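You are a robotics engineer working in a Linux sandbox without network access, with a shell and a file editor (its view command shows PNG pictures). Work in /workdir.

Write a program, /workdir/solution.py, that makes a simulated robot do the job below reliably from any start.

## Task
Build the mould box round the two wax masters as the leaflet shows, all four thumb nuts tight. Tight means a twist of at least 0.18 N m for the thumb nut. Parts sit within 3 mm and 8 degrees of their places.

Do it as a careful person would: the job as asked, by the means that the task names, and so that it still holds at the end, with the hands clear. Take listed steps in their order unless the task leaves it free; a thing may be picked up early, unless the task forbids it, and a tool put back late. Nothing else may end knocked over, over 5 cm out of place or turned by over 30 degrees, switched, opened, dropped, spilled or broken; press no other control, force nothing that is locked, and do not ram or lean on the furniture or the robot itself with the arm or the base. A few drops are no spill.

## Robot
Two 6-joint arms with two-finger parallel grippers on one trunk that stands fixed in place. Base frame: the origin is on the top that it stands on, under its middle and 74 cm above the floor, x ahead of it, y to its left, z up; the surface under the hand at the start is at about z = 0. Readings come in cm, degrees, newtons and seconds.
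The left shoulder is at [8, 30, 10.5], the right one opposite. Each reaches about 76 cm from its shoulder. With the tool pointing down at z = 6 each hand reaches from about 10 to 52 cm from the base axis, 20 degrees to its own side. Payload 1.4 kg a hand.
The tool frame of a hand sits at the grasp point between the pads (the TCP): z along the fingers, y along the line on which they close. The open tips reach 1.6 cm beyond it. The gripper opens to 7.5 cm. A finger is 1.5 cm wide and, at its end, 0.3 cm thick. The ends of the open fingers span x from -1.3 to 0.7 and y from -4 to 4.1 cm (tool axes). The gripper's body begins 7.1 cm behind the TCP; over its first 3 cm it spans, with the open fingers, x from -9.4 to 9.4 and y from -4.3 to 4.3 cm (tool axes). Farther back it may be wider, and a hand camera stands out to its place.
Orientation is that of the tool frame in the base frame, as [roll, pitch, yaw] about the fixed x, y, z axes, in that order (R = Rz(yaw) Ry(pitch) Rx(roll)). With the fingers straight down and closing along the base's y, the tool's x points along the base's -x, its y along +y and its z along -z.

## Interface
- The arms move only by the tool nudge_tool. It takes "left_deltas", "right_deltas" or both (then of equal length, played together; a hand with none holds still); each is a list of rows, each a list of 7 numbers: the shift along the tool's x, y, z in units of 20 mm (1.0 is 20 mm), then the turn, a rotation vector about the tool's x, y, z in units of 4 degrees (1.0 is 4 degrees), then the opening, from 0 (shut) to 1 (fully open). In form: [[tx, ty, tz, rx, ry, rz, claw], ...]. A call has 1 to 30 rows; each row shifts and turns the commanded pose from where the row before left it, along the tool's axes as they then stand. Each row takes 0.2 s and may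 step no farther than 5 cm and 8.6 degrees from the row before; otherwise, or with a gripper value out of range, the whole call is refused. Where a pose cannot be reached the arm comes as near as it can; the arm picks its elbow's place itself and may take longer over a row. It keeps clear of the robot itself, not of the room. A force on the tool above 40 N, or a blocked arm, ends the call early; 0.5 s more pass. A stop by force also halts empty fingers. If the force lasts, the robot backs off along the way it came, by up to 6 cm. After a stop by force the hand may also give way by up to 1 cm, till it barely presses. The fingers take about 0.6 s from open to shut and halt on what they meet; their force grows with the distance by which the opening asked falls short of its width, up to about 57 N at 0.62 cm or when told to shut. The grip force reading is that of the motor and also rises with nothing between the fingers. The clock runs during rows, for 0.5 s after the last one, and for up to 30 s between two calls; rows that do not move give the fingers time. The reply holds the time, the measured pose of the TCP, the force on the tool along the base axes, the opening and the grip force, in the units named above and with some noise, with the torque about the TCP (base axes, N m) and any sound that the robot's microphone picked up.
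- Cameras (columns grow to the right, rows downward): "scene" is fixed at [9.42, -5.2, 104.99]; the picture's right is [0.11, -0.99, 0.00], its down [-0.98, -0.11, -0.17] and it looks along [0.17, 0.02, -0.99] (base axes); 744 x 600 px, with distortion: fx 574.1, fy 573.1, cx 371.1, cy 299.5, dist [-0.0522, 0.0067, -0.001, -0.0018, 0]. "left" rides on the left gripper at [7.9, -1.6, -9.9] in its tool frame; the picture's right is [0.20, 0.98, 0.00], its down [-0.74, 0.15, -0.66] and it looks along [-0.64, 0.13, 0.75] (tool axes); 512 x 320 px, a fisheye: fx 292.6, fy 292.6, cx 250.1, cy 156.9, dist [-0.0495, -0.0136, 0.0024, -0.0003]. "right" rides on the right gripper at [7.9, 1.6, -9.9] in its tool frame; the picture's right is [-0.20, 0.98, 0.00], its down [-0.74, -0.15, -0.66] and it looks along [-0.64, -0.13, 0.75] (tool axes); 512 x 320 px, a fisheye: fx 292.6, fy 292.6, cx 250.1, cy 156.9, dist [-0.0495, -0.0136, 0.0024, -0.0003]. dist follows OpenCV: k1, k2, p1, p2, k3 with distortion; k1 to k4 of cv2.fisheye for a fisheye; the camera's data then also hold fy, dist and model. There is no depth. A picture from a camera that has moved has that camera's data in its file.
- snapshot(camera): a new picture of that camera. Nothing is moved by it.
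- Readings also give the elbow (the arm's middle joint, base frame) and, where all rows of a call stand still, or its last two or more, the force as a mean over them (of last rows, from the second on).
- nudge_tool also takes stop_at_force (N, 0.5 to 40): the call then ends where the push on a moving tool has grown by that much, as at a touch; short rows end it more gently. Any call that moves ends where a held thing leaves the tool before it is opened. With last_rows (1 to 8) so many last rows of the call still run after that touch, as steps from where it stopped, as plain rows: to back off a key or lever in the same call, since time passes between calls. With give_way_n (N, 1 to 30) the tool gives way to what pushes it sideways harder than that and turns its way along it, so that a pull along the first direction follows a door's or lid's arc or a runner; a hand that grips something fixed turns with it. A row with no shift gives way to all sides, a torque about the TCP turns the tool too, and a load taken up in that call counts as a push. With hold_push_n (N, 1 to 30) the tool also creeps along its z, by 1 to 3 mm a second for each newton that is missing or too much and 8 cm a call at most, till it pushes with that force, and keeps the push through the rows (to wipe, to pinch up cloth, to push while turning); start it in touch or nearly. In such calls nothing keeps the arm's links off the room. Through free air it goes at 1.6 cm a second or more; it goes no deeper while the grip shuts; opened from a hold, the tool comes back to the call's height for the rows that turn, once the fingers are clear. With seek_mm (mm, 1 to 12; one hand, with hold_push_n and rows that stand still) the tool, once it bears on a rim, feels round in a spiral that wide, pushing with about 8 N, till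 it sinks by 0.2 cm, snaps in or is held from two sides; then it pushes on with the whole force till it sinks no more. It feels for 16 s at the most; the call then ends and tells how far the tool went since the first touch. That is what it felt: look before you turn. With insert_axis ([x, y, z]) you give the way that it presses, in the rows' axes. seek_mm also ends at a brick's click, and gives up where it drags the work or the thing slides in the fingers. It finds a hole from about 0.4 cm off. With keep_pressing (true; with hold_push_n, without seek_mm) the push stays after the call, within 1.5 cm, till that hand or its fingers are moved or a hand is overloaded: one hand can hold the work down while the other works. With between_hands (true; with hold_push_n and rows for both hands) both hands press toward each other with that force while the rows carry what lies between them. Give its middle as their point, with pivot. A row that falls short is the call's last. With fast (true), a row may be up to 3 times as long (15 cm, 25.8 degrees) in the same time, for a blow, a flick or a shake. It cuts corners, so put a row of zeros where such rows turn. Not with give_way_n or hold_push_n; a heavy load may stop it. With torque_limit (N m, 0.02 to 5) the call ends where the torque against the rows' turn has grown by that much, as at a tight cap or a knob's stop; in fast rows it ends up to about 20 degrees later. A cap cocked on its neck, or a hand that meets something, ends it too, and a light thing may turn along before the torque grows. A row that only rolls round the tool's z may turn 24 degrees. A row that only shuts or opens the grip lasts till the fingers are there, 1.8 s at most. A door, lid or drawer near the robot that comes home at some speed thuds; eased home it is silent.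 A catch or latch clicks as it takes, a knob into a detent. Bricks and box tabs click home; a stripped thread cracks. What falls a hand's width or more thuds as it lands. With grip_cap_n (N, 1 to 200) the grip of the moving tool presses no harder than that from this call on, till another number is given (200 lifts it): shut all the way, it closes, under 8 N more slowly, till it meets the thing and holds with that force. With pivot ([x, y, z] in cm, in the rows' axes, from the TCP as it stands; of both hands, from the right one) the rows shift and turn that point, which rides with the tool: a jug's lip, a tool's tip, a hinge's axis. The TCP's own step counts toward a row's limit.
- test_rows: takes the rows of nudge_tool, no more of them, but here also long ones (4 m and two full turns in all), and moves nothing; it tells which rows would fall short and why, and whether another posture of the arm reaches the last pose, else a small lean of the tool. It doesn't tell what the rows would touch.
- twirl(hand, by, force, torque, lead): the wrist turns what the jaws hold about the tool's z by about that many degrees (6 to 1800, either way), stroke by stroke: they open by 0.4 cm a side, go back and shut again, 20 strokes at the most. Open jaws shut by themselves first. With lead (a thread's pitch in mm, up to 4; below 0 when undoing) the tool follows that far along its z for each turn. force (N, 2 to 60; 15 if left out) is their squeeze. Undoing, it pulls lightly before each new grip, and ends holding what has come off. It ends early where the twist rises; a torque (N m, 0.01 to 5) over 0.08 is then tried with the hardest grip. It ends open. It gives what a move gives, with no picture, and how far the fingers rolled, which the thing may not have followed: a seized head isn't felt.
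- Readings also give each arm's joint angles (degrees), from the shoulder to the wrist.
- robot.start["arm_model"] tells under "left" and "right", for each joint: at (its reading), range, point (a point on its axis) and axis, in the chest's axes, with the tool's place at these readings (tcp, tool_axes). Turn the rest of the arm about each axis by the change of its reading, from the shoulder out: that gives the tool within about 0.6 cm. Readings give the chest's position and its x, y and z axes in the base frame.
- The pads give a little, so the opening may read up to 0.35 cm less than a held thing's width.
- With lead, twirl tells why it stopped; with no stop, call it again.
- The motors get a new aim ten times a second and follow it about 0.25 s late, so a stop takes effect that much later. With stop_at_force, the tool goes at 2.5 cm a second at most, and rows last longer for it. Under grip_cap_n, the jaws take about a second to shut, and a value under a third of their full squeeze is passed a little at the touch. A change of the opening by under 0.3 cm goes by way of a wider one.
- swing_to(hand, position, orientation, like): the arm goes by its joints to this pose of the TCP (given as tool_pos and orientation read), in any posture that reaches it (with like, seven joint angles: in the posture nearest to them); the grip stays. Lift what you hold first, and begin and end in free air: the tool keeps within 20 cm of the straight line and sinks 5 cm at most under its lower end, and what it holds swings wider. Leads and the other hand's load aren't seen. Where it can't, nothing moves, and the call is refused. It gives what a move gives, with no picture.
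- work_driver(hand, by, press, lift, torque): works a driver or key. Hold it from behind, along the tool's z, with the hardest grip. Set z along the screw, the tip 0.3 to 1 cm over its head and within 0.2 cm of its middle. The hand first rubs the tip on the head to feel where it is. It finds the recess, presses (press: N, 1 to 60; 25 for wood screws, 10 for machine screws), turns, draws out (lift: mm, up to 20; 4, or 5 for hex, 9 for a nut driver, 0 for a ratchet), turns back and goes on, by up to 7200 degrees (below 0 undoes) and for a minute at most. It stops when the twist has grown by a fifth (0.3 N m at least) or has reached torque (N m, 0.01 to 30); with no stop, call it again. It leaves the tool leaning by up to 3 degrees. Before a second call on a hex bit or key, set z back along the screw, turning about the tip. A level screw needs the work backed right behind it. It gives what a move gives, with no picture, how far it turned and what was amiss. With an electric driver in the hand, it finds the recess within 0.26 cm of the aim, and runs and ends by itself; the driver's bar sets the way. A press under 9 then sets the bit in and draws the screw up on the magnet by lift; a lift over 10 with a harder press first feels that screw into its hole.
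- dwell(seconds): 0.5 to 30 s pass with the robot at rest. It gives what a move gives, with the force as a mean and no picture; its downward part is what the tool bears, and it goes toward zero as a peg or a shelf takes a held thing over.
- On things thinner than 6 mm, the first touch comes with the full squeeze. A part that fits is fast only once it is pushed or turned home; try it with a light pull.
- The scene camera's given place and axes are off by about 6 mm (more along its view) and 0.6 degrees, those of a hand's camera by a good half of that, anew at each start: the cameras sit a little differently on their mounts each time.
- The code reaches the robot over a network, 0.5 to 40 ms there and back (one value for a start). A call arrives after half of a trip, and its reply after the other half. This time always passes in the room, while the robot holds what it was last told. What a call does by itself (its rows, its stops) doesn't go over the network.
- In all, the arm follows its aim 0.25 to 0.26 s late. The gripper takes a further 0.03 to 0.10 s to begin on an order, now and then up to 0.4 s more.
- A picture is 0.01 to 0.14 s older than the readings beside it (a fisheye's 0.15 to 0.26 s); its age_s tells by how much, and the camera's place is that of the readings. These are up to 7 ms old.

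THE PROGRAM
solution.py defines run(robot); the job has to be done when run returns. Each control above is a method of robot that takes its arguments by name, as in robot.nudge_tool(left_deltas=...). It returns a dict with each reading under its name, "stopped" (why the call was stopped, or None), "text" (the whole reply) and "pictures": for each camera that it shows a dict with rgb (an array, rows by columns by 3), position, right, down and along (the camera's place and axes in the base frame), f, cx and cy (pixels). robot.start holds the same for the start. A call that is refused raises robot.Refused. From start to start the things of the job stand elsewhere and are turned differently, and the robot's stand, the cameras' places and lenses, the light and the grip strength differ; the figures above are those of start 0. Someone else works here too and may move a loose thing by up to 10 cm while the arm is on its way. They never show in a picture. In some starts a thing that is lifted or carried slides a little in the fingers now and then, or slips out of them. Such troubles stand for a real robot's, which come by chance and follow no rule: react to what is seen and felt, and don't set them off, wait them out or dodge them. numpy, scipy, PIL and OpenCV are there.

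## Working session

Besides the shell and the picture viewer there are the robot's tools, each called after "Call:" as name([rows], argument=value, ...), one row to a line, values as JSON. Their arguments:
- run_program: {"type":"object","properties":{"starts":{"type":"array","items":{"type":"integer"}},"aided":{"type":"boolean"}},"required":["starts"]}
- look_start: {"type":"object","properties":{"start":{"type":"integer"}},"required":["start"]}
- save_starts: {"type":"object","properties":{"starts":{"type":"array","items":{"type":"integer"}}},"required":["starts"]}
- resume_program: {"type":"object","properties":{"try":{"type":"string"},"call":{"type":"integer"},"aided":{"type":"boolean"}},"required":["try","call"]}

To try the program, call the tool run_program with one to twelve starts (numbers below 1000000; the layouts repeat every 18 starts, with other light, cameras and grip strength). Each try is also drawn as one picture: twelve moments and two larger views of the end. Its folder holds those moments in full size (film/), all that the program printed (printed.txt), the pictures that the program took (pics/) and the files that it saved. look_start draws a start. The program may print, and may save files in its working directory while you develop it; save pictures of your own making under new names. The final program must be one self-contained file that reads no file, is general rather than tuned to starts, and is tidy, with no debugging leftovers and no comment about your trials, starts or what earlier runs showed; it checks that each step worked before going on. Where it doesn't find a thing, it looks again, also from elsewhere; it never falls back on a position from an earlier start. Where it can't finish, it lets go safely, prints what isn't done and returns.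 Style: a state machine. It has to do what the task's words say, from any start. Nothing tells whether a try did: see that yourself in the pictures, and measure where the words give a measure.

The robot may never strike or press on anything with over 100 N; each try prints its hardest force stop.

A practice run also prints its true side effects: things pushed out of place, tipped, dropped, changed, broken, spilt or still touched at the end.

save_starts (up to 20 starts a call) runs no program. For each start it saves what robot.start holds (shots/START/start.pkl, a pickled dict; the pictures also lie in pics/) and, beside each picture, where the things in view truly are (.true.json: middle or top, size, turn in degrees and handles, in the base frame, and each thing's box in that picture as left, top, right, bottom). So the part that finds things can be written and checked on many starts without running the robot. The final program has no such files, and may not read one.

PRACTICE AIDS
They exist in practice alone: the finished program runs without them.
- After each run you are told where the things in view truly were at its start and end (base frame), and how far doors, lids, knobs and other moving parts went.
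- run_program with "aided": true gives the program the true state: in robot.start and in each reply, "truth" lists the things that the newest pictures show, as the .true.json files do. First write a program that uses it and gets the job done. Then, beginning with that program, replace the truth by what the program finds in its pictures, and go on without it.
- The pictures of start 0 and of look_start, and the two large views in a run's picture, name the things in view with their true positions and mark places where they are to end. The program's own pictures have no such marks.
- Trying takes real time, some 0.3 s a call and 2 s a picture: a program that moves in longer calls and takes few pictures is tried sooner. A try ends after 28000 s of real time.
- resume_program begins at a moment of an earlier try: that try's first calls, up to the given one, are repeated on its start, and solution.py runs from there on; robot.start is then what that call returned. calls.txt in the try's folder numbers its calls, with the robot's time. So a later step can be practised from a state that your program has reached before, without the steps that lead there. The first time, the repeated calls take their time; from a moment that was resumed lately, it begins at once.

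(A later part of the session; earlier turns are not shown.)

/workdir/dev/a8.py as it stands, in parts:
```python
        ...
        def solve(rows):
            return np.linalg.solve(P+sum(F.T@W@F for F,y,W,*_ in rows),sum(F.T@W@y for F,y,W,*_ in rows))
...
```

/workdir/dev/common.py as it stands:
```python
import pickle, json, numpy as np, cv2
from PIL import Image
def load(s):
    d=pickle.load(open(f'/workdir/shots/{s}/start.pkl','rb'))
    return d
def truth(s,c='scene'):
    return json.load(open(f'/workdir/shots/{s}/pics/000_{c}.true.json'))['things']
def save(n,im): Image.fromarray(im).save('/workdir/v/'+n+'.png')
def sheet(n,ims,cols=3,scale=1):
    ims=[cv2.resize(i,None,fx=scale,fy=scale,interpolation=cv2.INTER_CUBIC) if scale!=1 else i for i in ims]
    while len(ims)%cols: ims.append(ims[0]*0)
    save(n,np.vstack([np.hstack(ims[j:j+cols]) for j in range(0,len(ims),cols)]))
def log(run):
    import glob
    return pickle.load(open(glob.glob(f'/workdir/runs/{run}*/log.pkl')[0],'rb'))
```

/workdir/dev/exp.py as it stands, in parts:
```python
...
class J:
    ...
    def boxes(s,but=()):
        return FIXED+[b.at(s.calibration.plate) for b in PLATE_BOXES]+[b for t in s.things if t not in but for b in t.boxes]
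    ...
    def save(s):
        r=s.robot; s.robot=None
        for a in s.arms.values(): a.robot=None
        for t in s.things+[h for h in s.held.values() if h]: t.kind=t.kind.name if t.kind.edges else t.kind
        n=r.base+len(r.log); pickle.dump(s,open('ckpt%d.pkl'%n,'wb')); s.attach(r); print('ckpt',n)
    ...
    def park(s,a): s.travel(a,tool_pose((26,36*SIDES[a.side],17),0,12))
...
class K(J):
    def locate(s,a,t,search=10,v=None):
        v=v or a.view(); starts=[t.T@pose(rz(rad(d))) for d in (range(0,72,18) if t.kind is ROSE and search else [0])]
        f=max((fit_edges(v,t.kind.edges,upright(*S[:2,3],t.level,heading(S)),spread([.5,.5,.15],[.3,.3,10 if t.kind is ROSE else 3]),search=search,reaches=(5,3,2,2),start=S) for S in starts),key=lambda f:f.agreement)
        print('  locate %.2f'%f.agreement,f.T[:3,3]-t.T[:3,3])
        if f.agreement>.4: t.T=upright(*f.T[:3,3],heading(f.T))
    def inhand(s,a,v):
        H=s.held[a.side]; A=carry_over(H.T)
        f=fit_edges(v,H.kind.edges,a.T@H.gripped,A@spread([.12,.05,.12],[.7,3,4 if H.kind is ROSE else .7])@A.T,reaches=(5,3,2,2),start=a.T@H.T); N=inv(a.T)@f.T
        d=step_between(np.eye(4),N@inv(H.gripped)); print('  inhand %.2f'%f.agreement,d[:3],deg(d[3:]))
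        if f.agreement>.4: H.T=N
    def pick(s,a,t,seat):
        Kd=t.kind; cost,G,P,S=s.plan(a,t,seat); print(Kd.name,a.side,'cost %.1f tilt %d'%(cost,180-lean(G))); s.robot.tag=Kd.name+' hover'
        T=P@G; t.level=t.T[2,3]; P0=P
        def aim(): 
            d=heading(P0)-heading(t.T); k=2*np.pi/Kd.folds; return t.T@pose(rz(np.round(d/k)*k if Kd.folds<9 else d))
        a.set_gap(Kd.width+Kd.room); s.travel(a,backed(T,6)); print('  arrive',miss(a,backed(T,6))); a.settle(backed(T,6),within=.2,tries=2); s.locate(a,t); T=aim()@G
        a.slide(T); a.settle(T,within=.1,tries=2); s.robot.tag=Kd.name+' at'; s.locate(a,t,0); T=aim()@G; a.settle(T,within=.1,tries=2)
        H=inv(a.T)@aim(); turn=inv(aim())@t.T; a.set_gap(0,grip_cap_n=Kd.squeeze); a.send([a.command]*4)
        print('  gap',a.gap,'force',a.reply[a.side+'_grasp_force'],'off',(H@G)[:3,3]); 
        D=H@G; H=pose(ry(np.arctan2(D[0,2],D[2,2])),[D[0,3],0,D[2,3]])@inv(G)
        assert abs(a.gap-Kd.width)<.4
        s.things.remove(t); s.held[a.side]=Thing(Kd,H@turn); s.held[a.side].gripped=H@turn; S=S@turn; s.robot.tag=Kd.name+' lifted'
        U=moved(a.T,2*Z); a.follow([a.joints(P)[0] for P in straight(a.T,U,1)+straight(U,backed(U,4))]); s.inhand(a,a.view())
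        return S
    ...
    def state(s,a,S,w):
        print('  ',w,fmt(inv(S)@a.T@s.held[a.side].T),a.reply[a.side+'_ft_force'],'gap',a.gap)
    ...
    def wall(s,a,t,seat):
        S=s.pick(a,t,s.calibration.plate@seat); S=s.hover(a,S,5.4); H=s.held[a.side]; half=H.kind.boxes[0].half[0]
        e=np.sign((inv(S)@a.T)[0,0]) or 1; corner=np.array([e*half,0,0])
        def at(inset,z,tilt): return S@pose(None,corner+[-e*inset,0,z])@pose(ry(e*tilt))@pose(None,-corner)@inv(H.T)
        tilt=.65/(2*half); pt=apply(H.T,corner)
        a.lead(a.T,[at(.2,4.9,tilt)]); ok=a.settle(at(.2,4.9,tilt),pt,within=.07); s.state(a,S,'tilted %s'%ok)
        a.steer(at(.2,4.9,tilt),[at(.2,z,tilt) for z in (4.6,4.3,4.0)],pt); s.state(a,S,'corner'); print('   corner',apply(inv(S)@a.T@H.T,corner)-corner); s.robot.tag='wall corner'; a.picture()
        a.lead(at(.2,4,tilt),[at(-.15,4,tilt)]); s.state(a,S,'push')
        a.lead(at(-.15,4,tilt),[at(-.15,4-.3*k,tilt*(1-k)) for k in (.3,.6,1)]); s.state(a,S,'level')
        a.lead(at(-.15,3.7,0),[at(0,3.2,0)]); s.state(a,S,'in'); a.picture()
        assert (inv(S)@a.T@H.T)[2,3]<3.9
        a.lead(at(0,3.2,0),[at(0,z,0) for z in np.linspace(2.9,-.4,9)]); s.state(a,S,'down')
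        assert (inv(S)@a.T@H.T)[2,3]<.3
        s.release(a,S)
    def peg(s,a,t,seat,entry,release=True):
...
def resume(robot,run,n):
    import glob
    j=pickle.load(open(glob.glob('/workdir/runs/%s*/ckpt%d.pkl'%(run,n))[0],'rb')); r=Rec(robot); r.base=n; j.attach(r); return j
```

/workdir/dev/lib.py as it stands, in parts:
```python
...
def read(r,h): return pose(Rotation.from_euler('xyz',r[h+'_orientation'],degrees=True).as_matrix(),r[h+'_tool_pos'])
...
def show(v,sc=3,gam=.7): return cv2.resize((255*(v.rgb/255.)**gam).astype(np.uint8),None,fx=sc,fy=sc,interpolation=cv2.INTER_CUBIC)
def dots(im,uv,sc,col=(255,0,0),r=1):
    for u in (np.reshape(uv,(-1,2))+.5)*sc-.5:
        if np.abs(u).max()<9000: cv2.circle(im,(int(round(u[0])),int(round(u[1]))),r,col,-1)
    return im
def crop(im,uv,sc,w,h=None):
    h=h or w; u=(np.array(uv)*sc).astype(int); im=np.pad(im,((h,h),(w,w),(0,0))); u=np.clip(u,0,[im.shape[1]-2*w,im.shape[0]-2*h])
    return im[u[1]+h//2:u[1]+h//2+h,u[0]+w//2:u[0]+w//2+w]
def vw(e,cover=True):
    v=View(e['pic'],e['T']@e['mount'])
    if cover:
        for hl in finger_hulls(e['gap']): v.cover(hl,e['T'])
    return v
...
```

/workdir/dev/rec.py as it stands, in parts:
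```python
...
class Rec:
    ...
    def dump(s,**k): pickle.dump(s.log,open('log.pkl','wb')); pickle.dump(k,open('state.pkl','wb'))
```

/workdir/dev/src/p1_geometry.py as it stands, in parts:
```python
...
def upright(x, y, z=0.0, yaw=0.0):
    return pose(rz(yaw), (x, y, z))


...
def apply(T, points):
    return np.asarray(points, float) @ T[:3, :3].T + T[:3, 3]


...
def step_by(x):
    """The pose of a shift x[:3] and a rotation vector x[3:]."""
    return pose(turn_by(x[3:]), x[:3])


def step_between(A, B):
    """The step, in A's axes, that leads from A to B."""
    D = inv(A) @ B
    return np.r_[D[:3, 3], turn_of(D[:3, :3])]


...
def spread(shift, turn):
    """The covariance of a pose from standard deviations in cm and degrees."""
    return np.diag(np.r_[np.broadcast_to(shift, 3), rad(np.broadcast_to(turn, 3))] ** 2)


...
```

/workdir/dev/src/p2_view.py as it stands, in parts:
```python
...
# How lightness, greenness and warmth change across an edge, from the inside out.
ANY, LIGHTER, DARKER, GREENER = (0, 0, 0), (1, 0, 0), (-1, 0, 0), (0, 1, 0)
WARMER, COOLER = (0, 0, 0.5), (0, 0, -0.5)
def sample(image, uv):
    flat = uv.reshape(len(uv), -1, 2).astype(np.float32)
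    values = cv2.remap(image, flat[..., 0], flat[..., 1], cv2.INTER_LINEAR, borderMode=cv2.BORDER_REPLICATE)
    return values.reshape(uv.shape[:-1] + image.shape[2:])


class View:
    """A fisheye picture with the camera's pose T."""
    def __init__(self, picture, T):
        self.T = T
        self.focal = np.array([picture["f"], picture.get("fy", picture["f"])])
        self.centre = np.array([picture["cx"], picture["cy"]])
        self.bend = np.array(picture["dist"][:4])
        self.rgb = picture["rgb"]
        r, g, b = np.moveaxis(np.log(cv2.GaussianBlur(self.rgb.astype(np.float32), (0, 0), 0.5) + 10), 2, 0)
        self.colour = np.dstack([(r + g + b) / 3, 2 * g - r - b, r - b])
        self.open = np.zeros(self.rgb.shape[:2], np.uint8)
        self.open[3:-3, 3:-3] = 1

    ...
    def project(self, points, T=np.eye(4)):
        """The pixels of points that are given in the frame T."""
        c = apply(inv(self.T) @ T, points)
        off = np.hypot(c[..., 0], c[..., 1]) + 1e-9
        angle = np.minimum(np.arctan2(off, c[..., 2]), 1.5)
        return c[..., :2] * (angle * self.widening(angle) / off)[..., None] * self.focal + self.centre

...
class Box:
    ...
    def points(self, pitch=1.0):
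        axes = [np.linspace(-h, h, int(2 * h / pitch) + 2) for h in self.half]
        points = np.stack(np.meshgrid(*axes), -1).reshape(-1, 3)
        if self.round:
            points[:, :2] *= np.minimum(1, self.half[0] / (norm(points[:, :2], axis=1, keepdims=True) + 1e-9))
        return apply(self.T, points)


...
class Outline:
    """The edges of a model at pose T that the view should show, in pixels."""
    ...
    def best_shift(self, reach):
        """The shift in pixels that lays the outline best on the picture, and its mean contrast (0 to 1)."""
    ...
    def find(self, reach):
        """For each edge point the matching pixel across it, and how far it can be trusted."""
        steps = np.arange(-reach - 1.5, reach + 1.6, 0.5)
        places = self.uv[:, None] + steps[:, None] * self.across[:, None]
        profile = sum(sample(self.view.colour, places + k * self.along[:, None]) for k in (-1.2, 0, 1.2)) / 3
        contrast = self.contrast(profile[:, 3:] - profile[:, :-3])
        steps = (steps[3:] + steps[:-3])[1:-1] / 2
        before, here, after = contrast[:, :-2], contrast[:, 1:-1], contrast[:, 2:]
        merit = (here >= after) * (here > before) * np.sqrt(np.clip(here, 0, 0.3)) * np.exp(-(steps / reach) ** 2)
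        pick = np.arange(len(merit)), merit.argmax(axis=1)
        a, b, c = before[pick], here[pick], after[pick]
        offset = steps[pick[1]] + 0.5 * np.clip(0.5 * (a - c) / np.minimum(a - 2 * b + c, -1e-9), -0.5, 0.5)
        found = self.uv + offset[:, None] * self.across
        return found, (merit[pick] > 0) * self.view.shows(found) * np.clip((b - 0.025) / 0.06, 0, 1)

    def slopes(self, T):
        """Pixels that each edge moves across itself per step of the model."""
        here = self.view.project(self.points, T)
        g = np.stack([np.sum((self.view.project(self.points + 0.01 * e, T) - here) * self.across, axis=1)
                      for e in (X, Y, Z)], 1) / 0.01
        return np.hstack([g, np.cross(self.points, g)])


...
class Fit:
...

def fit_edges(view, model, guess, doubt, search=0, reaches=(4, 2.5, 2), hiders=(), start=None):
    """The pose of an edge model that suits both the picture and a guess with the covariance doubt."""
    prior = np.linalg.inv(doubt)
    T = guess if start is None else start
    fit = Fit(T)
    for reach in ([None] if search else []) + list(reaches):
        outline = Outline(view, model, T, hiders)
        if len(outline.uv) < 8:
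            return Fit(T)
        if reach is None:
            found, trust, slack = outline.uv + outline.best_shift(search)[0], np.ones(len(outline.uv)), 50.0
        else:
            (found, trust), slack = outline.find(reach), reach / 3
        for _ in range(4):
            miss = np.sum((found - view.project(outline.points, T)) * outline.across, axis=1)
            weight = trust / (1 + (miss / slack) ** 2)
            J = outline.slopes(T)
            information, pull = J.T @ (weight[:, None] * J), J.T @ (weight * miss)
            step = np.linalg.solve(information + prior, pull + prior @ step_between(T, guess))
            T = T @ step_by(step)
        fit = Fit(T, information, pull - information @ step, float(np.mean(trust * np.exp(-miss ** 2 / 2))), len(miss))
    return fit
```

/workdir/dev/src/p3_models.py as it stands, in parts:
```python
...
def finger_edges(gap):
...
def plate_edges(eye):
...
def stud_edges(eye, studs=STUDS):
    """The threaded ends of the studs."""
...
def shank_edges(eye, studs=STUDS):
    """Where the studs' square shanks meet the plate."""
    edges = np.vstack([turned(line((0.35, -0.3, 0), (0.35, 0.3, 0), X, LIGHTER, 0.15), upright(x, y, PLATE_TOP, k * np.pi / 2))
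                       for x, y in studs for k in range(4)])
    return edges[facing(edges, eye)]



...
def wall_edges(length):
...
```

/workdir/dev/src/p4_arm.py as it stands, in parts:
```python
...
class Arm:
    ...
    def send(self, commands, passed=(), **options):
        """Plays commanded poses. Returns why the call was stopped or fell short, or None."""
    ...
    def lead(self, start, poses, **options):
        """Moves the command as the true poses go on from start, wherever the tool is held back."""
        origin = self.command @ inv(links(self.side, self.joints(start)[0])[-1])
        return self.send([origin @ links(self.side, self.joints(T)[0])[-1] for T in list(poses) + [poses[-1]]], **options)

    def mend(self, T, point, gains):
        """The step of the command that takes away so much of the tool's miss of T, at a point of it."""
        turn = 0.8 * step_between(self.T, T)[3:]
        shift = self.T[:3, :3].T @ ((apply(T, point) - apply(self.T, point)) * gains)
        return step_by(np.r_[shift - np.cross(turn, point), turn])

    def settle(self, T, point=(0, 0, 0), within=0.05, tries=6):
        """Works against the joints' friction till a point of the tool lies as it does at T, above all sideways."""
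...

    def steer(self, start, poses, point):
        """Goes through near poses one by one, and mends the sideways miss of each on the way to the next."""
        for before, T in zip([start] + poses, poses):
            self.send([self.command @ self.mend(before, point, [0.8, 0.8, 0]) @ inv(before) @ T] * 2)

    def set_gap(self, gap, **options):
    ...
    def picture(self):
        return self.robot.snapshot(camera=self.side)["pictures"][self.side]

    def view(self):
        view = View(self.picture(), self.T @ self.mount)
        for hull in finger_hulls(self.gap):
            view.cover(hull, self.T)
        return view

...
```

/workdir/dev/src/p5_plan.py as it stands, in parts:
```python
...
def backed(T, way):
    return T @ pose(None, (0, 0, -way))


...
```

```bash
cd /workdir/dev; python - <<'E'
from common import *
from lib import *
L=[e for e in log('017') if 'pic' in e]
e0=[e for e in log('016') if e['n']==270][0]; W=e0['T']@e0['held'][1]
ims=[]; sc=4
def wire(v,T,im,col):
    for z in (0,4.4):
        for y in (-.2,.2): dots(im,v.project([(x,y,z) for x in np.linspace(-5.25,5.25,36)],T),sc,col)
    for x in (-5.25,5.25):
        for y in (-.2,.2): dots(im,v.project([(x,y,z) for z in np.linspace(0,4.4,16)],T),sc,col)
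for e in L[:3]:
    v=vw(e); im=show(v,sc); wire(v,W,im,(255,0,255))
    dots(im,Outline(v,stud_edges,e['plate']).uv,sc,(0,255,255))
    ims.append(crop(im,v.project([0,0,1],W),sc,900,640))
sheet('a',ims,2)
E
```

```text
(no output)
```

View /workdir/v/a.png

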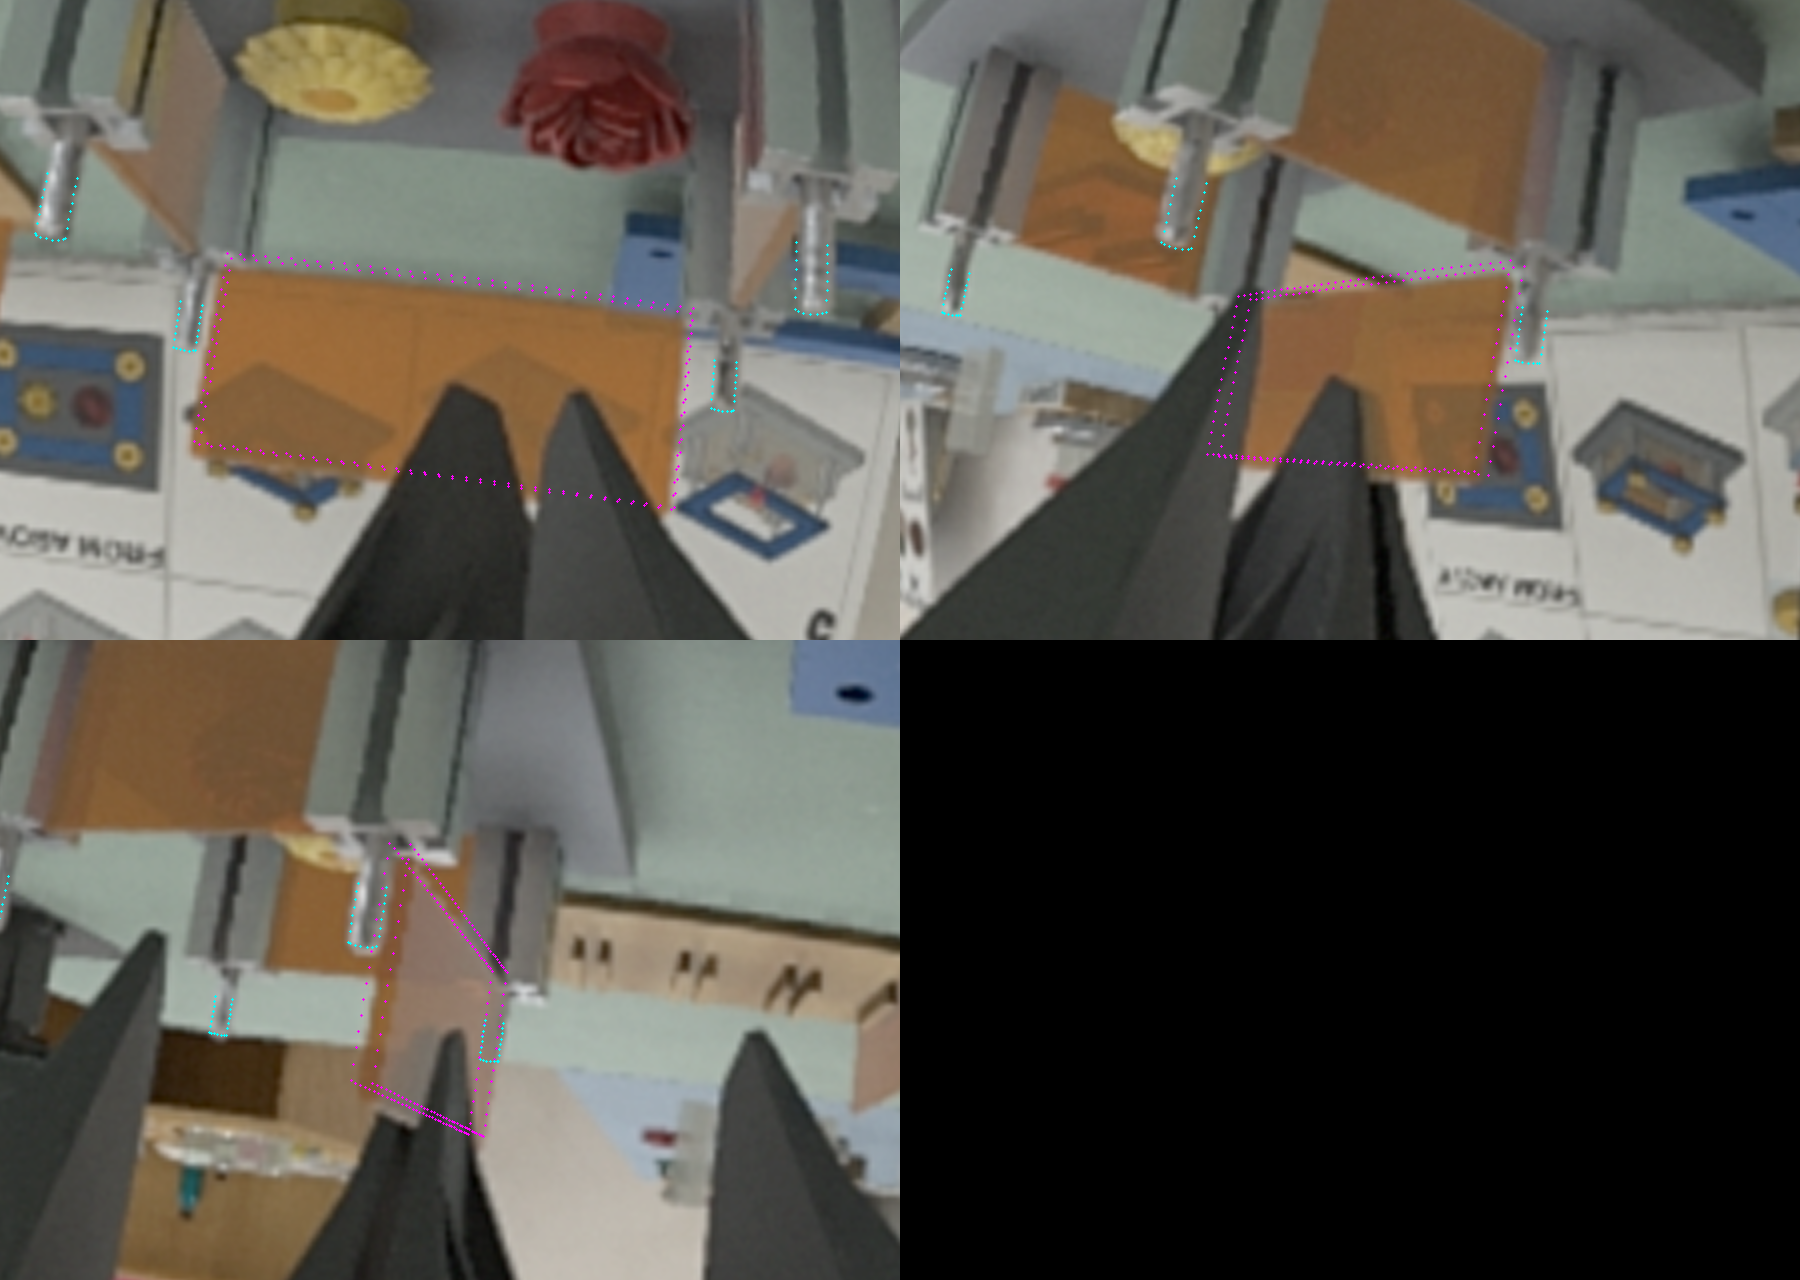

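```bash
cd /workdir/dev; cat > c3.py <<'E'
from common import *
from lib import *
import sys
L={e['n']:e for e in log('016') if 'pic' in e}
def model(length,t):
    base=wall_edges(length)
    def m(eye):
        e=base(eye); e[:,1]*=t/.4; return e
    return m
for n in (176,180,186,212,216,221,243,247,251,253,270):
    e=L[n]; v=vw(e); K=LONG_WALL if n>240 else SHORT_WALL; ln=2*K.boxes[0].half[0]
    if e['held']: T=e['T']@e['held'][1]
    else: T=min([T for k,T in e['things'] if k==K.name],key=lambda T:norm((inv(e['T'])@T)[1,3])+.1*norm((inv(e['T'])@T)[:3,3]))
    s='%d '%n
    for t in (.4,.385,.37,.355):
        sp=spread(1,[.3,.3,3]); f=fit_edges(v,model(ln,t),T,sp,reaches=(5,3,2,2,2))
        s+=' | %.2f %s'%(f.agreement,(f.T[:3,3]-T[:3,3])[1:] if n>240 or not e['held'] or 1 else '')
    o=Outline(v,K.edges,f.T); q,tr=o.find(2.5); r=np.sum((q-o.uv)*o.across,1); d=norm(apply(f.T,o.points)-v.T[:3,3],axis=1); side=(np.abs(o.points[:,1])>.19)&(tr>.5)
    print(s,[ '%.0f:%.2f'%(a+1.5,np.median(r[side&(d>a)&(d<a+3)])) for a in (6,9,12,15,18) if (side&(d>a)&(d<a+3)).sum()>5])
E
python c3.py
```

```text
176  | 0.69 [ 0.17 -0.26] | 0.73 [-0.18  0.  ] | 0.76 [-0.23  0.04] | 0.79 [-0.26  0.07] ['14:-0.43', '16:-0.72', '20:-0.68']
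180  | 0.75 [-0.17  0.14] | 0.78 [-0.22  0.17] | 0.82 [-0.29  0.22] | 0.85 [-0.37  0.27] ['10:-0.80', '14:-0.67']
186  | 0.92 [ 0.2  -0.12] | 0.88 [-0.03  0.07] | 0.88 [-0.28  0.27] | 0.91 [-0.51  0.47] ['8:-0.94', '10:-0.51']
212  | 0.69 [-0.09  0.01] | 0.73 [-0.1   0.01] | 0.76 [-0.12  0.04] | 0.79 [-0.13  0.05] ['16:-0.55', '20:-0.82']
216  | 0.69 [-0.09  0.07] | 0.74 [-0.12  0.09] | 0.78 [-0.16  0.12] | 0.81 [-0.23  0.16] ['10:-0.76', '14:-0.73']
221  | 0.89 [ 0.18 -0.44] | 0.88 [ 0.01 -0.22] | 0.88 [-0.16  0.01] | 0.89 [-0.35  0.27] ['10:-0.54']
243  | 0.72 [-0.05 -0.06] | 0.77 [-0.06 -0.04] | 0.82 [-0.07 -0.04] | 0.86 [-0.07 -0.03] ['14:-0.74', '16:-0.82', '20:-0.65']
247  | 0.80 [ 0.17 -0.34] | 0.83 [-0.08 -0.01] | 0.87 [-0.16  0.04] | 0.89 [-0.26  0.09] ['8:-0.75', '10:-0.80', '14:-0.64', '16:-0.49']
251  | 0.90 [ 0.17 -0.34] | 0.90 [-0.01 -0.12] | 0.89 [-0.19  0.09] | 0.89 [-0.38  0.32] ['8:-0.83', '10:-0.54']
253  | 0.90 [ 0.19 -0.23] | 0.90 [ 0.   -0.01] | 0.89 [-0.17  0.17] | 0.89 [-0.36  0.4 ] ['8:-0.85', '10:-0.34']
270  | 0.88 [ 0.2  -0.26] | 0.85 [ 0.02 -0.05] | 0.85 [-0.17  0.16] | 0.85 [-0.36  0.37] ['8:-0.83']
```

```bash
cd /workdir/dev; python - <<'E'
s=open('src/p2_view.py').read()
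s=s.replace('''        r, g, b = np.moveaxis(np.log(cv2.GaussianBlur(self.rgb.astype(np.float32), (0, 0), 0.5) + 10), 2, 0)
        self.colour = np.dstack([(r + g + b) / 3, 2 * g - r - b, r - b])
''','''        self.smooth = cv2.GaussianBlur(self.rgb.astype(np.float32), (0, 0), 0.5) + 10
        self.colour = np.log(self.smooth) @ OPPONENTS
''')
s=s.replace('''ANY, LIGHTER''','''OPPONENTS = np.array([(1 / 3, -1, 1), (1 / 3, 2, 0), (1 / 3, -1, -1)], np.float32)
ANY, LIGHTER''',1)
s=s.replace('''        profile = sum(sample(self.view.colour, places + k * self.along[:, None]) for k in (-1.2, 0, 1.2)) / 3
        contrast = self.contrast(profile[:, 3:] - profile[:, :-3])
''','''        profile = sum(sample(self.view.smooth, places + k * self.along[:, None]) for k in (-1.2, 0, 1.2))
        contrast = self.contrast((profile[:, 3:] - profile[:, :-3]) / profile.mean(axis=1, keepdims=True) @ OPPONENTS)
''')
open('src/p2_view.py','w').write(s)
E
python c3.py
cat > c4.py <<'E'
from common import *
from lib import *
import collections
KINDS={k.name:k for k in (ROSE,DAISY,POST,NUT,LONG_WALL,SHORT_WALL,FRAME)}
R=collections.defaultdict(list)
def acc(name,v,model,T,sp,groups):
    f=fit_edges(v,model,T,sp,reaches=(4,3,2,2))
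    if f.agreement<.5: return
    o=Outline(v,model,f.T); q,tr=o.find(2.5); r=np.sum((q-o.uv)*o.across,1); d=norm(apply(f.T,o.points)-v.T[:3,3],axis=1)
    R[name,'agree'].append(f.agreement)
    for g,fn in groups.items():
        m=fn(o.points,o.change)&(tr>.5)
        if m.sum()>4: R[name,g].append(np.median(r[m]))
for run in ('014','016','009'):
  for e in log(run):
    if 'pic' not in e: continue
    v=vw(e); tag=e['tag']
    if tag=='cal': acc('plate',v,lambda eye:np.vstack([plate_edges(eye),stud_edges(eye),shank_edges(eye)]),e['plate'],spread(.3,.5),dict(far=lambda p,c:(np.abs(p[:,2]-1.6)<.01)&(c[:,1]==1),near=lambda p,c:(c[:,0]==-1),foot=lambda p,c:p[:,2]<1,flank=lambda p,c:(p[:,2]>6)&(p[:,2]<8.1),top=lambda p,c:p[:,2]>8.1,shank=lambda p,c:c[:,0]==1))
    if tag=='mount':
        acc('fingers',View(e['pic'],np.eye(4)),finger_edges(e['gap']),inv(e['mount']),spread(.3,.5),dict(a=lambda p,c:(p[:,0]>.4)&(p[:,2]<1.3)&(p[:,2]>-1),b=lambda p,c:(p[:,0]>.4)&(p[:,2]<-1),tip=lambda p,c:p[:,2]>1.6,c=lambda p,c:(p[:,0]<.3)&(p[:,0]>-1),d=lambda p,c:p[:,0]<-1))
    if e.get('held') and 'lifted' in tag and e['held'][0] in('post','rose','daisy'):
        K=KINDS[e['held'][0]]; acc(K.name+' held',v,K.edges,e['T']@e['held'][1],spread(.05,.5),dict(all=lambda p,c:p[:,0]<99))
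    if ('hover' in tag or ' at' in tag) and e.get('things'):
        for k,T in e['things']:
            if k in KINDS and norm(T[:2,3]-e['T'][:2,3])<7 and T[2,3]<1.3: acc(k,v,KINDS[k].edges,T,spread([.3,.3,.05],.5),dict(all=lambda p,c:p[:,0]<99))
for k,v in R.items(): print(k,len(v),'%.2f +- %.2f'%(np.mean(v),np.std(v)))
E
python c4.py
```

```text
176  | 0.77 [-0.23  0.06] | 0.79 [-0.28  0.09] | 0.81 [-0.32  0.13] | 0.83 [-0.35  0.15] ['14:-0.47', '16:-0.55', '20:-0.36']
180  | 0.78 [-0.08  0.06] | 0.82 [-0.16  0.11] | 0.84 [-0.22  0.14] | 0.84 [-0.33  0.2 ] ['10:-0.61', '14:-0.46']
186  | 0.92 [-0.01  0.06] | 0.92 [-0.23  0.24] | 0.91 [-0.47  0.44] | 0.91 [-0.69  0.62] ['8:-0.74', '10:-0.57']
212  | 0.74 [-0.14  0.08] | 0.77 [-0.16  0.1 ] | 0.79 [-0.18  0.13] | 0.80 [-0.21  0.16] ['16:-0.43', '20:-0.61']
216  | 0.74 [-0.13  0.1 ] | 0.78 [-0.17  0.13] | 0.81 [-0.26  0.18] | 0.83 [-0.39  0.27] ['10:-0.79', '14:-0.50']
221  | 0.87 [-0.   -0.19] | 0.88 [-0.17  0.02] | 0.88 [-0.35  0.27] | 0.88 [-0.54  0.51] ['10:-0.47']
243  | 0.81 [-0.09 -0.01] | 0.85 [-0.1 -0. ] | 0.88 [-0.11  0.01] | 0.91 [-0.13  0.03] ['14:-0.51', '16:-0.66', '20:-0.26']
247  | 0.84 [-0.03 -0.07] | 0.88 [-0.15  0.04] | 0.90 [-0.26  0.1 ] | 0.91 [-0.34  0.15] ['8:-0.65', '10:-0.70', '14:-0.38', '16:-0.41']
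251  | 0.90 [ 0.02 -0.16] | 0.90 [-0.16  0.06] | 0.89 [-0.34  0.27] | 0.89 [-0.5   0.48] ['8:-0.74']
253  | 0.91 [ 0.03 -0.06] | 0.90 [-0.14  0.13] | 0.90 [-0.32  0.36] | 0.90 [-0.51  0.58] ['8:-0.75']
270  | 0.86 [ 0.04 -0.09] | 0.85 [-0.14  0.12] | 0.85 [-0.32  0.32] | 0.82 [-0.49  0.51] ['8:-0.76']
('fingers', 'agree') 4 0.75 +- 0.23
('fingers', 'a') 4 0.19 +- 0.02
('fingers', 'b') 4 -0.10 +- 0.05
('fingers', 'tip') 4 -0.06 +- 0.02
('fingers', 'c') 4 0.11 +- 0.02
('fingers', 'd') 4 0.14 +- 0.08
('plate', 'agree') 22 0.81 +- 0.07
('plate', 'far') 22 -0.07 +- 0.05
('plate', 'near') 22 -0.16 +- 0.45
('plate', 'flank') 22 0.00 +- 0.67
('plate', 'top') 22 -0.33 +- 0.29
('plate', 'shank') 22 -0.57 +- 0.19
('plate', 'foot') 16 0.27 +- 0.57
('rose', 'agree') 2 0.79 +- 0.04
('rose', 'all') 2 0.25 +- 0.00
('rose held', 'agree') 1 0.86 +- 0.00
('rose held', 'all') 1 0.21 +- 0.00
('daisy', 'agree') 2 0.81 +- 0.03
('daisy', 'all') 2 0.07 +- 0.20
('daisy held', 'agree') 1 0.85 +- 0.00
('daisy held', 'all') 1 0.14 +- 0.00
('post', 'agree') 5 0.86 +- 0.04
('post', 'all') 5 0.09 +- 0.07
('post held', 'agree') 4 0.74 +- 0.14
('post held', 'all') 4 -0.12 +- 0.22
('short wall', 'agree') 12 0.75 +- 0.10
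('short wall', 'all') 12 -0.17 +- 0.16
('long wall', 'agree') 6 0.81 +- 0.13
('long wall', 'all') 6 -0.13 +- 0.15
```

```bash
cd /workdir/dev; python - <<'E'
s=open('src/p2_view.py').read()
old=s[s.index('def fit_edges'):]
new='''def fit_edges(view, model, guess, doubt, search=0, reaches=(4, 2.5, 2), hiders=(), start=None):
    """The pose of an edge model that suits both the picture and a guess with the covariance doubt.

    Blur makes a thing look a little thicker or thinner all round; that is fitted too, and left out."""
    prior = np.linalg.inv(doubt)
    T = guess if start is None else start
    fit, swell = Fit(T), 0.0
    for reach in ([None] if search else []) + list(reaches):
        outline = Outline(view, model, T, hiders)
        if len(outline.uv) < 8:
            return Fit(T)
        if reach is None:
            found, trust, slack = outline.uv + outline.best_shift(search)[0], np.ones(len(outline.uv)), 50.0
        else:
            (found, trust), slack = outline.find(reach), reach / 3
        for _ in range(4):
            miss = np.sum((found - view.project(outline.points, T)) * outline.across, axis=1)
            weight = trust / (1 + ((miss - swell) / slack) ** 2)
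            J, share = outline.slopes(T), weight / (weight.sum() + 10)
            weighted = weight[:, None] * (J - share @ J)
            information, pull = weighted.T @ J, weighted.T @ miss
            step = np.linalg.solve(information + prior, pull + prior @ step_between(T, guess))
            T, swell = T @ step_by(step), np.clip(share @ (miss - J @ step), -0.7, 0.7)
        fit = Fit(T, information, pull - information @ step, float(np.mean(trust * np.exp(-(miss - swell) ** 2 / 2))), len(miss))
    return fit
'''
s=s.replace(old,new); open('src/p2_view.py','w').write(s)
E
python c3.py | cut -c1-100; python c4.py | grep agree
```

```text
176  | 0.82 [-0.34  0.17] | 0.82 [-0.58  0.35] | 0.83 [-0.63  0.38] | 0.83 [-0.73  0.45] ['14:-0.57'
180  | 0.84 [-0.23  0.17] | 0.85 [-0.25  0.17] | 0.85 [-0.28  0.18] | 0.84 [-0.37  0.22] ['10:-0.64'
186  | 0.92 [0.02 0.03] | 0.92 [-0.16  0.17] | 0.93 [-0.36  0.34] | 0.92 [-0.55  0.5 ] ['8:-0.69', '
212  | 0.80 [-0.17  0.15] | 0.80 [-0.18  0.16] | 0.80 [-0.23  0.19] | 0.80 [-0.23  0.18] ['16:-0.44'
216  | 0.83 [-0.4  0.3] | 0.83 [-0.42  0.31] | 0.83 [-0.44  0.31] | 0.84 [-0.45  0.31] ['10:-0.84', 
221  | 0.87 [ 0.01 -0.21] | 0.88 [-0.12 -0.04] | 0.86 [-0.27  0.15] | 0.88 [-0.41  0.34] ['10:-0.38'
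243  | 0.90 [-0.13  0.08] | 0.90 [-0.13  0.06] | 0.91 [-0.14  0.06] | 0.91 [-0.14  0.06] ['14:-0.54'
247  | 0.90 [-0.26  0.12] | 0.91 [-0.3   0.13] | 0.91 [-0.32  0.14] | 0.91 [-0.33  0.14] ['8:-0.62',
251  | 0.90 [ 0.03 -0.17] | 0.90 [-0.13  0.02] | 0.89 [-0.29  0.21] | 0.90 [-0.44  0.4 ] ['8:-0.62',
253  | 0.91 [ 0.06 -0.08] | 0.90 [-0.1   0.09] | 0.90 [-0.26  0.27] | 0.90 [-0.43  0.46] ['8:-0.71',
270  | 0.84 [ 0.06 -0.1 ] | 0.86 [-0.1   0.08] | 0.87 [-0.27  0.26] | 0.83 [-0.42  0.43] ['8:-0.71']
('fingers', 'agree') 4 0.76 +- 0.23
('plate', 'agree') 21 0.84 +- 0.03
('rose', 'agree') 2 0.82 +- 0.04
('rose held', 'agree') 1 0.89 +- 0.00
('daisy', 'agree') 2 0.81 +- 0.03
('daisy held', 'agree') 1 0.87 +- 0.00
('post', 'agree') 5 0.86 +- 0.04
('post held', 'agree') 4 0.75 +- 0.14
('short wall', 'agree') 12 0.78 +- 0.10
('long wall', 'agree') 8 0.75 +- 0.18
```

```bash
cd /workdir/dev; python - <<'E'
s=open('src/p4_arm.py').read()
s=s.replace('''    def steer(self, start, poses, point):
        """Goes through near poses one by one, and mends the sideways miss of each on the way to the next."""
        for before, T in zip([start] + poses, poses):
            self.send([self.command @ self.mend(before, point, [0.8, 0.8, 0]) @ inv(before) @ T] * 2)
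''','''    def steer(self, start, poses, point, gains=(0.8, 0.8, 0.3)):
        """Goes through near poses one by one, and mends the miss of each on the way to the next."""
        for before, T in zip([start] + poses, poses):
            self.send([self.command @ self.mend(before, point, gains) @ inv(before) @ T] * 2)
''')
open('src/p4_arm.py','w').write(s)
s=open('exp.py').read()
a=s.index("        tilt=.65/"); b=s.index("        a.lead(at(0,3.2,0)")
s=s[:a]+'''        tilt=.95/(2*half); pt=apply(H.T,corner); i=.24
        a.lead(a.T,[at(i,4.95,tilt)]); ok=a.settle(at(i,4.95,tilt),pt,within=.07); s.state(a,S,'tilted %s'%ok)
        a.steer(at(i,4.95,tilt),[at(i,z,tilt) for z in (4.6,4.25,3.9)],pt); print('   corner',apply(inv(S)@a.T@H.T,corner)-corner); s.robot.tag='wall corner'
        a.lead(at(i,3.9,tilt),[at(-.3,3.9,tilt)]); print('   push',apply(inv(S)@a.T@H.T,corner)-corner)
        a.steer(at(-.3,3.9,tilt),[at(-.3,3.9,tilt*.4),at(-.3,3.7,0),at(0,3.2,0)],pt,0); s.state(a,S,'in'); a.picture()
        assert (inv(S)@a.T@H.T)[2,3]<3.9
'''+s[b:]
s=s.replace("spread([.5,.5,.15],[.3,.3,10","spread([.5,.5,.1],[.3,.3,10").replace("A@spread([.12,.05,.12],","A@spread([.05,.05,.05] if 'wall' in H.kind.name else [.12,.05,.12],")
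s=s.replace("print('  arrive',miss(a,backed(T,6))); ","")
open('exp.py','w').write(s)
E
cat > ../solution.py <<'E'
import sys; sys.path.insert(0,'/workdir/dev')
from exp import *
def run(robot):
    j=resume(robot,'014',173); L,R=j.arms['left'],j.arms['right']
    try:
        g=lambda K:[t for t in j.things if t.kind is K and t not in j.placed]
        for y in (6,-6): j.wall(R,g(SHORT_WALL)[-1],upright(0,y,1.6))
        for x in (4,-4): j.wall(R,g(LONG_WALL)[-1],upright(x,0,1.6,np.pi/2))
        j.save()
        j.peg(R,g(FRAME)[0],upright(0,0,6.1,np.pi/2),2.03)
        j.park(R); j.save()
    finally: j.robot.dump(x=j.calibration.x)
E
```

```text
(no output)
```

Call:
resume_program(try="014_start0", call=173)

```text
start 0: the program crashed; ended at 399 s after 133 calls; force stops 0; side effects: mb wall is still touched; picture: runs/018_start0/film.png
truly, at the start (base frame, cm): red master rose middle [17.4, -8.1, 1.3], turned -2.0 degrees; yellow master daisy middle [12.5, -15.7, 1.1], turned 34.0 degrees; grooved post middle [17.3, 9.1, 2.3], turned -145.0 degrees; grooved post middle [45.5, 30.2, 2.3], turned -26.0 degrees; grooved post middle [21.4, 17.2, 2.3], turned 58.0 degrees; grooved post middle [33.0, 22.6, 2.3], turned 36.0 degrees; long amber wall middle [49.4, -28.6, 3.0], turned -95.0 degrees; long amber wall middle [45.2, -28.2, 3.0], turned -95.0 degrees; short amber wall middle [41.0, -27.8, 3.0], turned -95.0 degrees; short amber wall middle [36.8, -27.4, 3.0], turned -95.0 degrees; blue top frame middle [48.6, 5.7, 1.6], turned -89.0 degrees; thumb nut middle [25.0, 30.7, 0.8], turned 26.0 degrees; thumb nut middle [14.0, 21.5, 0.8], turned 131.0 degrees; thumb nut middle [28.6, 7.4, 0.8], turned -34.0 degrees; thumb nut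 middle [32.4, 14.2, 0.8], turned -156.0 degrees; wall rest middle [43.1, -28.0, 0.9], turned -95.0 degrees
truly, at the end (base frame, cm): red master rose middle [32.5, -2.9, 2.9], turned -16.0 degrees; yellow master daisy middle [32.5, -8.1, 2.7], turned 75.0 degrees; grooved post middle [36.5, 0.5, 3.9], turned -89.0 degrees; grooved post middle [36.5, -11.5, 3.9], turned 0.0 degrees; grooved post middle [28.5, 0.5, 3.9], turned 89.0 degrees; grooved post middle [28.5, -11.5, 3.9], turned 0.0 degrees; long amber wall middle [29.0, -4.8, 8.3], turned -90.0 degrees; long amber wall middle [36.6, -5.5, 3.8], turned -90.0 degrees; short amber wall middle [32.6, -11.5, 3.8], turned 180.0 degrees; short amber wall middle [32.6, 0.5, 3.8], turned -180.0 degrees; blue top frame middle [48.6, 5.7, 1.6], turned -89.0 degrees; thumb nut middle [25.0, 30.7, 0.8], turned 26.0 degrees; thumb nut middle [14.0, 21.5, 0.8], turned 131.0 degrees; thumb nut middle [28.6, 7.4, 0.8], turned -34.0 degrees; thumb nut middle [32.4, 14.2, 0.8], turned -156.0 degrees; mould box plate middle [32.5, -5.5, 4.1], turned -90.0 degrees
[0.6, 1.1, 0.2] gap 0.32
   down [0.1  0.02 0.22] tilt[-0.34 -0.18] [0.1, 0.2, 0.3] gap 0.32
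short wall right cost 2.6 tilt 10
  locate 0.81 [ 0.02 -0.18  0.05]
  locate 0.80 [-0.01  0.03  0.03]
  gap 0.32 force 36.5 off [-0.08 -0.04  0.  ]
  inhand 0.89 [-0.01 -0.   -0.  ] [-0.05  1.25 -0.05]
  sight 0.84 n276 [ 0.03  0.03 -0.05] [ 0.03  0.02 -0.08]
  inhand 0.90 [-0.01 -0.01 -0.01] [-0.19  1.25 -0.09]
  settled 6 [-0.07 -0.02  5.34] tilt[ 0.03 -0.11]
   tilted True [-0.2   0.06  5.4 ] tilt[ 8.29 -0.2 ] [-0.1, 0.0, -0.3] gap 0.32
   corner [-0.29 -0.03  3.93]
   push [0.06 0.03 3.78]
   in [ 0.06 -0.16  3.61] tilt[-0.44  0.1 ] [1.5, 0.4, 0.3] gap 0.32
   down [ 0.03 -0.08  0.15] tilt[-0.53  0.1 ] [-0.4, -0.2, 0.2] gap 0.32
long wall right cost 2.3 tilt 19
  locate 0.91 [-0.03 -0.13  0.02]
  locate 0.90 [ 0.02 -0.06  0.08]
  gap 0.32 force 35.2 off [ 0.04 -0.03 -0.1 ]
  inhand 0.90 [ 0.   -0.01  0.  ] [-0.09  0.85 -0.17]
  sight 0.75 n167 [-0.02  0.03  0.01] [-0.01 -0.01 -0.04]
  inhand 0.91 [ 0.   -0.01  0.  ] [-0.13  0.71 -0.17]
  settled 2 [ 0.02 -0.03  5.39] tilt[0.11 0.1 ]
   tilted True [-0.21  0.01  5.34] tilt[ 4.97 -0.01] [0.4, -0.3, 0.5] gap 0.32
   corner [-0.24  0.03  4.01]
   push [0.13 0.02 3.99]
   in [0.07 0.02 3.6 ] tilt[-0.17 -0.03] [0.0, 0.3, 0.0] gap 0.32
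   down [ 0.05  0.07 -0.01] tilt[-0.16 -0.12] [0.0, 0.3, 0.0] gap 0.32
long wall right cost 3.1 tilt 19
  locate 0.90 [-0.05 -0.06  0.02]
  locate 0.89 [ 0.01 -0.15  0.08]
  gap 0.32 force 34.7 off [-0.06 -0.07 -0.19]
  inhand 0.87 [0.01 0.04 0.02] [ 0.26 -0.15 -0.1 ]
  sight 0.81 n221 [-0.03  0.08 -0.05] [-0.07  0.11 -0.09]
  inhand 0.73 [0.   0.03 0.01] [ 0.2  -0.19 -0.07]
  settled 6 [ 0.   -0.05  5.43] tilt[-0.05 -0.07]
   tilted True [-0.19  0.01  5.35] tilt[4.92 0.08] [0.4, 0.1, 0.4] gap 0.32
   corner [-0.31  0.1   4.19]
   push [-0.12  0.01  3.96]
   in [-0.53  0.44  4.58] tilt[ 0.53 -0.53] [-0.6, -2.1, 4.4] gap 0.32
Traceback (most recent call last):
  File "solution.py", line 8, in run
    for x in (4,-4): j.wall(R,g(LONG_WALL)[-1],upright(x,0,1.6,np.pi/2))
                     ~~~~~~^^^^^^^^^^^^^^^^^^^^^^^^^^^^^^^^^^^^^^^^^^^^^
  File "/workdir/dev/exp.py", line 125, in wall
    assert (inv(S)@a.T@H.T)[2,3]<3.9
           ^^^^^^^^^^^^^^^^^^^^^^^^^
AssertionError
```

```bash
cd /workdir; grep -v "locate\|sight\|gap 0.32 force" runs/018_start0/printed.txt | head -50
```

```text
short wall right cost 2.6 tilt 19
  inhand 0.91 [-0.01  0.01 -0.  ] [-0.02  1.03  0.09]
  inhand 0.90 [-0.01  0.01 -0.  ] [-0.04  1.01  0.07]
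  settled 4 [ 0.   -0.02  5.49] tilt[-0.03  0.03]
   tilted True [-0.24 -0.06  5.47] tilt[8.68 0.26] [-1.6, -1.8, -2.0] gap 0.32
   corner [-0.15  0.    4.2 ]
   push [0.11 0.06 3.8 ]
   in [ 0.11 -0.04  3.7 ] tilt[-0.36 -0.18] [0.6, 1.1, 0.2] gap 0.32
   down [0.1  0.02 0.22] tilt[-0.34 -0.18] [0.1, 0.2, 0.3] gap 0.32
short wall right cost 2.6 tilt 10
  inhand 0.89 [-0.01 -0.   -0.  ] [-0.05  1.25 -0.05]
  inhand 0.90 [-0.01 -0.01 -0.01] [-0.19  1.25 -0.09]
  settled 6 [-0.07 -0.02  5.34] tilt[ 0.03 -0.11]
   tilted True [-0.2   0.06  5.4 ] tilt[ 8.29 -0.2 ] [-0.1, 0.0, -0.3] gap 0.32
   corner [-0.29 -0.03  3.93]
   push [0.06 0.03 3.78]
   in [ 0.06 -0.16  3.61] tilt[-0.44  0.1 ] [1.5, 0.4, 0.3] gap 0.32
   down [ 0.03 -0.08  0.15] tilt[-0.53  0.1 ] [-0.4, -0.2, 0.2] gap 0.32
long wall right cost 2.3 tilt 19
  inhand 0.90 [ 0.   -0.01  0.  ] [-0.09  0.85 -0.17]
  inhand 0.91 [ 0.   -0.01  0.  ] [-0.13  0.71 -0.17]
  settled 2 [ 0.02 -0.03  5.39] tilt[0.11 0.1 ]
   tilted True [-0.21  0.01  5.34] tilt[ 4.97 -0.01] [0.4, -0.3, 0.5] gap 0.32
   corner [-0.24  0.03  4.01]
   push [0.13 0.02 3.99]
   in [0.07 0.02 3.6 ] tilt[-0.17 -0.03] [0.0, 0.3, 0.0] gap 0.32
   down [ 0.05  0.07 -0.01] tilt[-0.16 -0.12] [0.0, 0.3, 0.0] gap 0.32
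long wall right cost 3.1 tilt 19
  inhand 0.87 [0.01 0.04 0.02] [ 0.26 -0.15 -0.1 ]
  inhand 0.73 [0.   0.03 0.01] [ 0.2  -0.19 -0.07]
  settled 6 [ 0.   -0.05  5.43] tilt[-0.05 -0.07]
   tilted True [-0.19  0.01  5.35] tilt[4.92 0.08] [0.4, 0.1, 0.4] gap 0.32
   corner [-0.31  0.1   4.19]
   push [-0.12  0.01  3.96]
   in [-0.53  0.44  4.58] tilt[ 0.53 -0.53] [-0.6, -2.1, 4.4] gap 0.32
Traceback (most recent call last):
  File "solution.py", line 8, in run
    for x in (4,-4): j.wall(R,g(LONG_WALL)[-1],upright(x,0,1.6,np.pi/2))
                     ~~~~~~^^^^^^^^^^^^^^^^^^^^^^^^^^^^^^^^^^^^^^^^^^^^^
  File "/workdir/dev/exp.py", line 125, in wall
    assert (inv(S)@a.T@H.T)[2,3]<3.9
           ^^^^^^^^^^^^^^^^^^^^^^^^^
AssertionError
```

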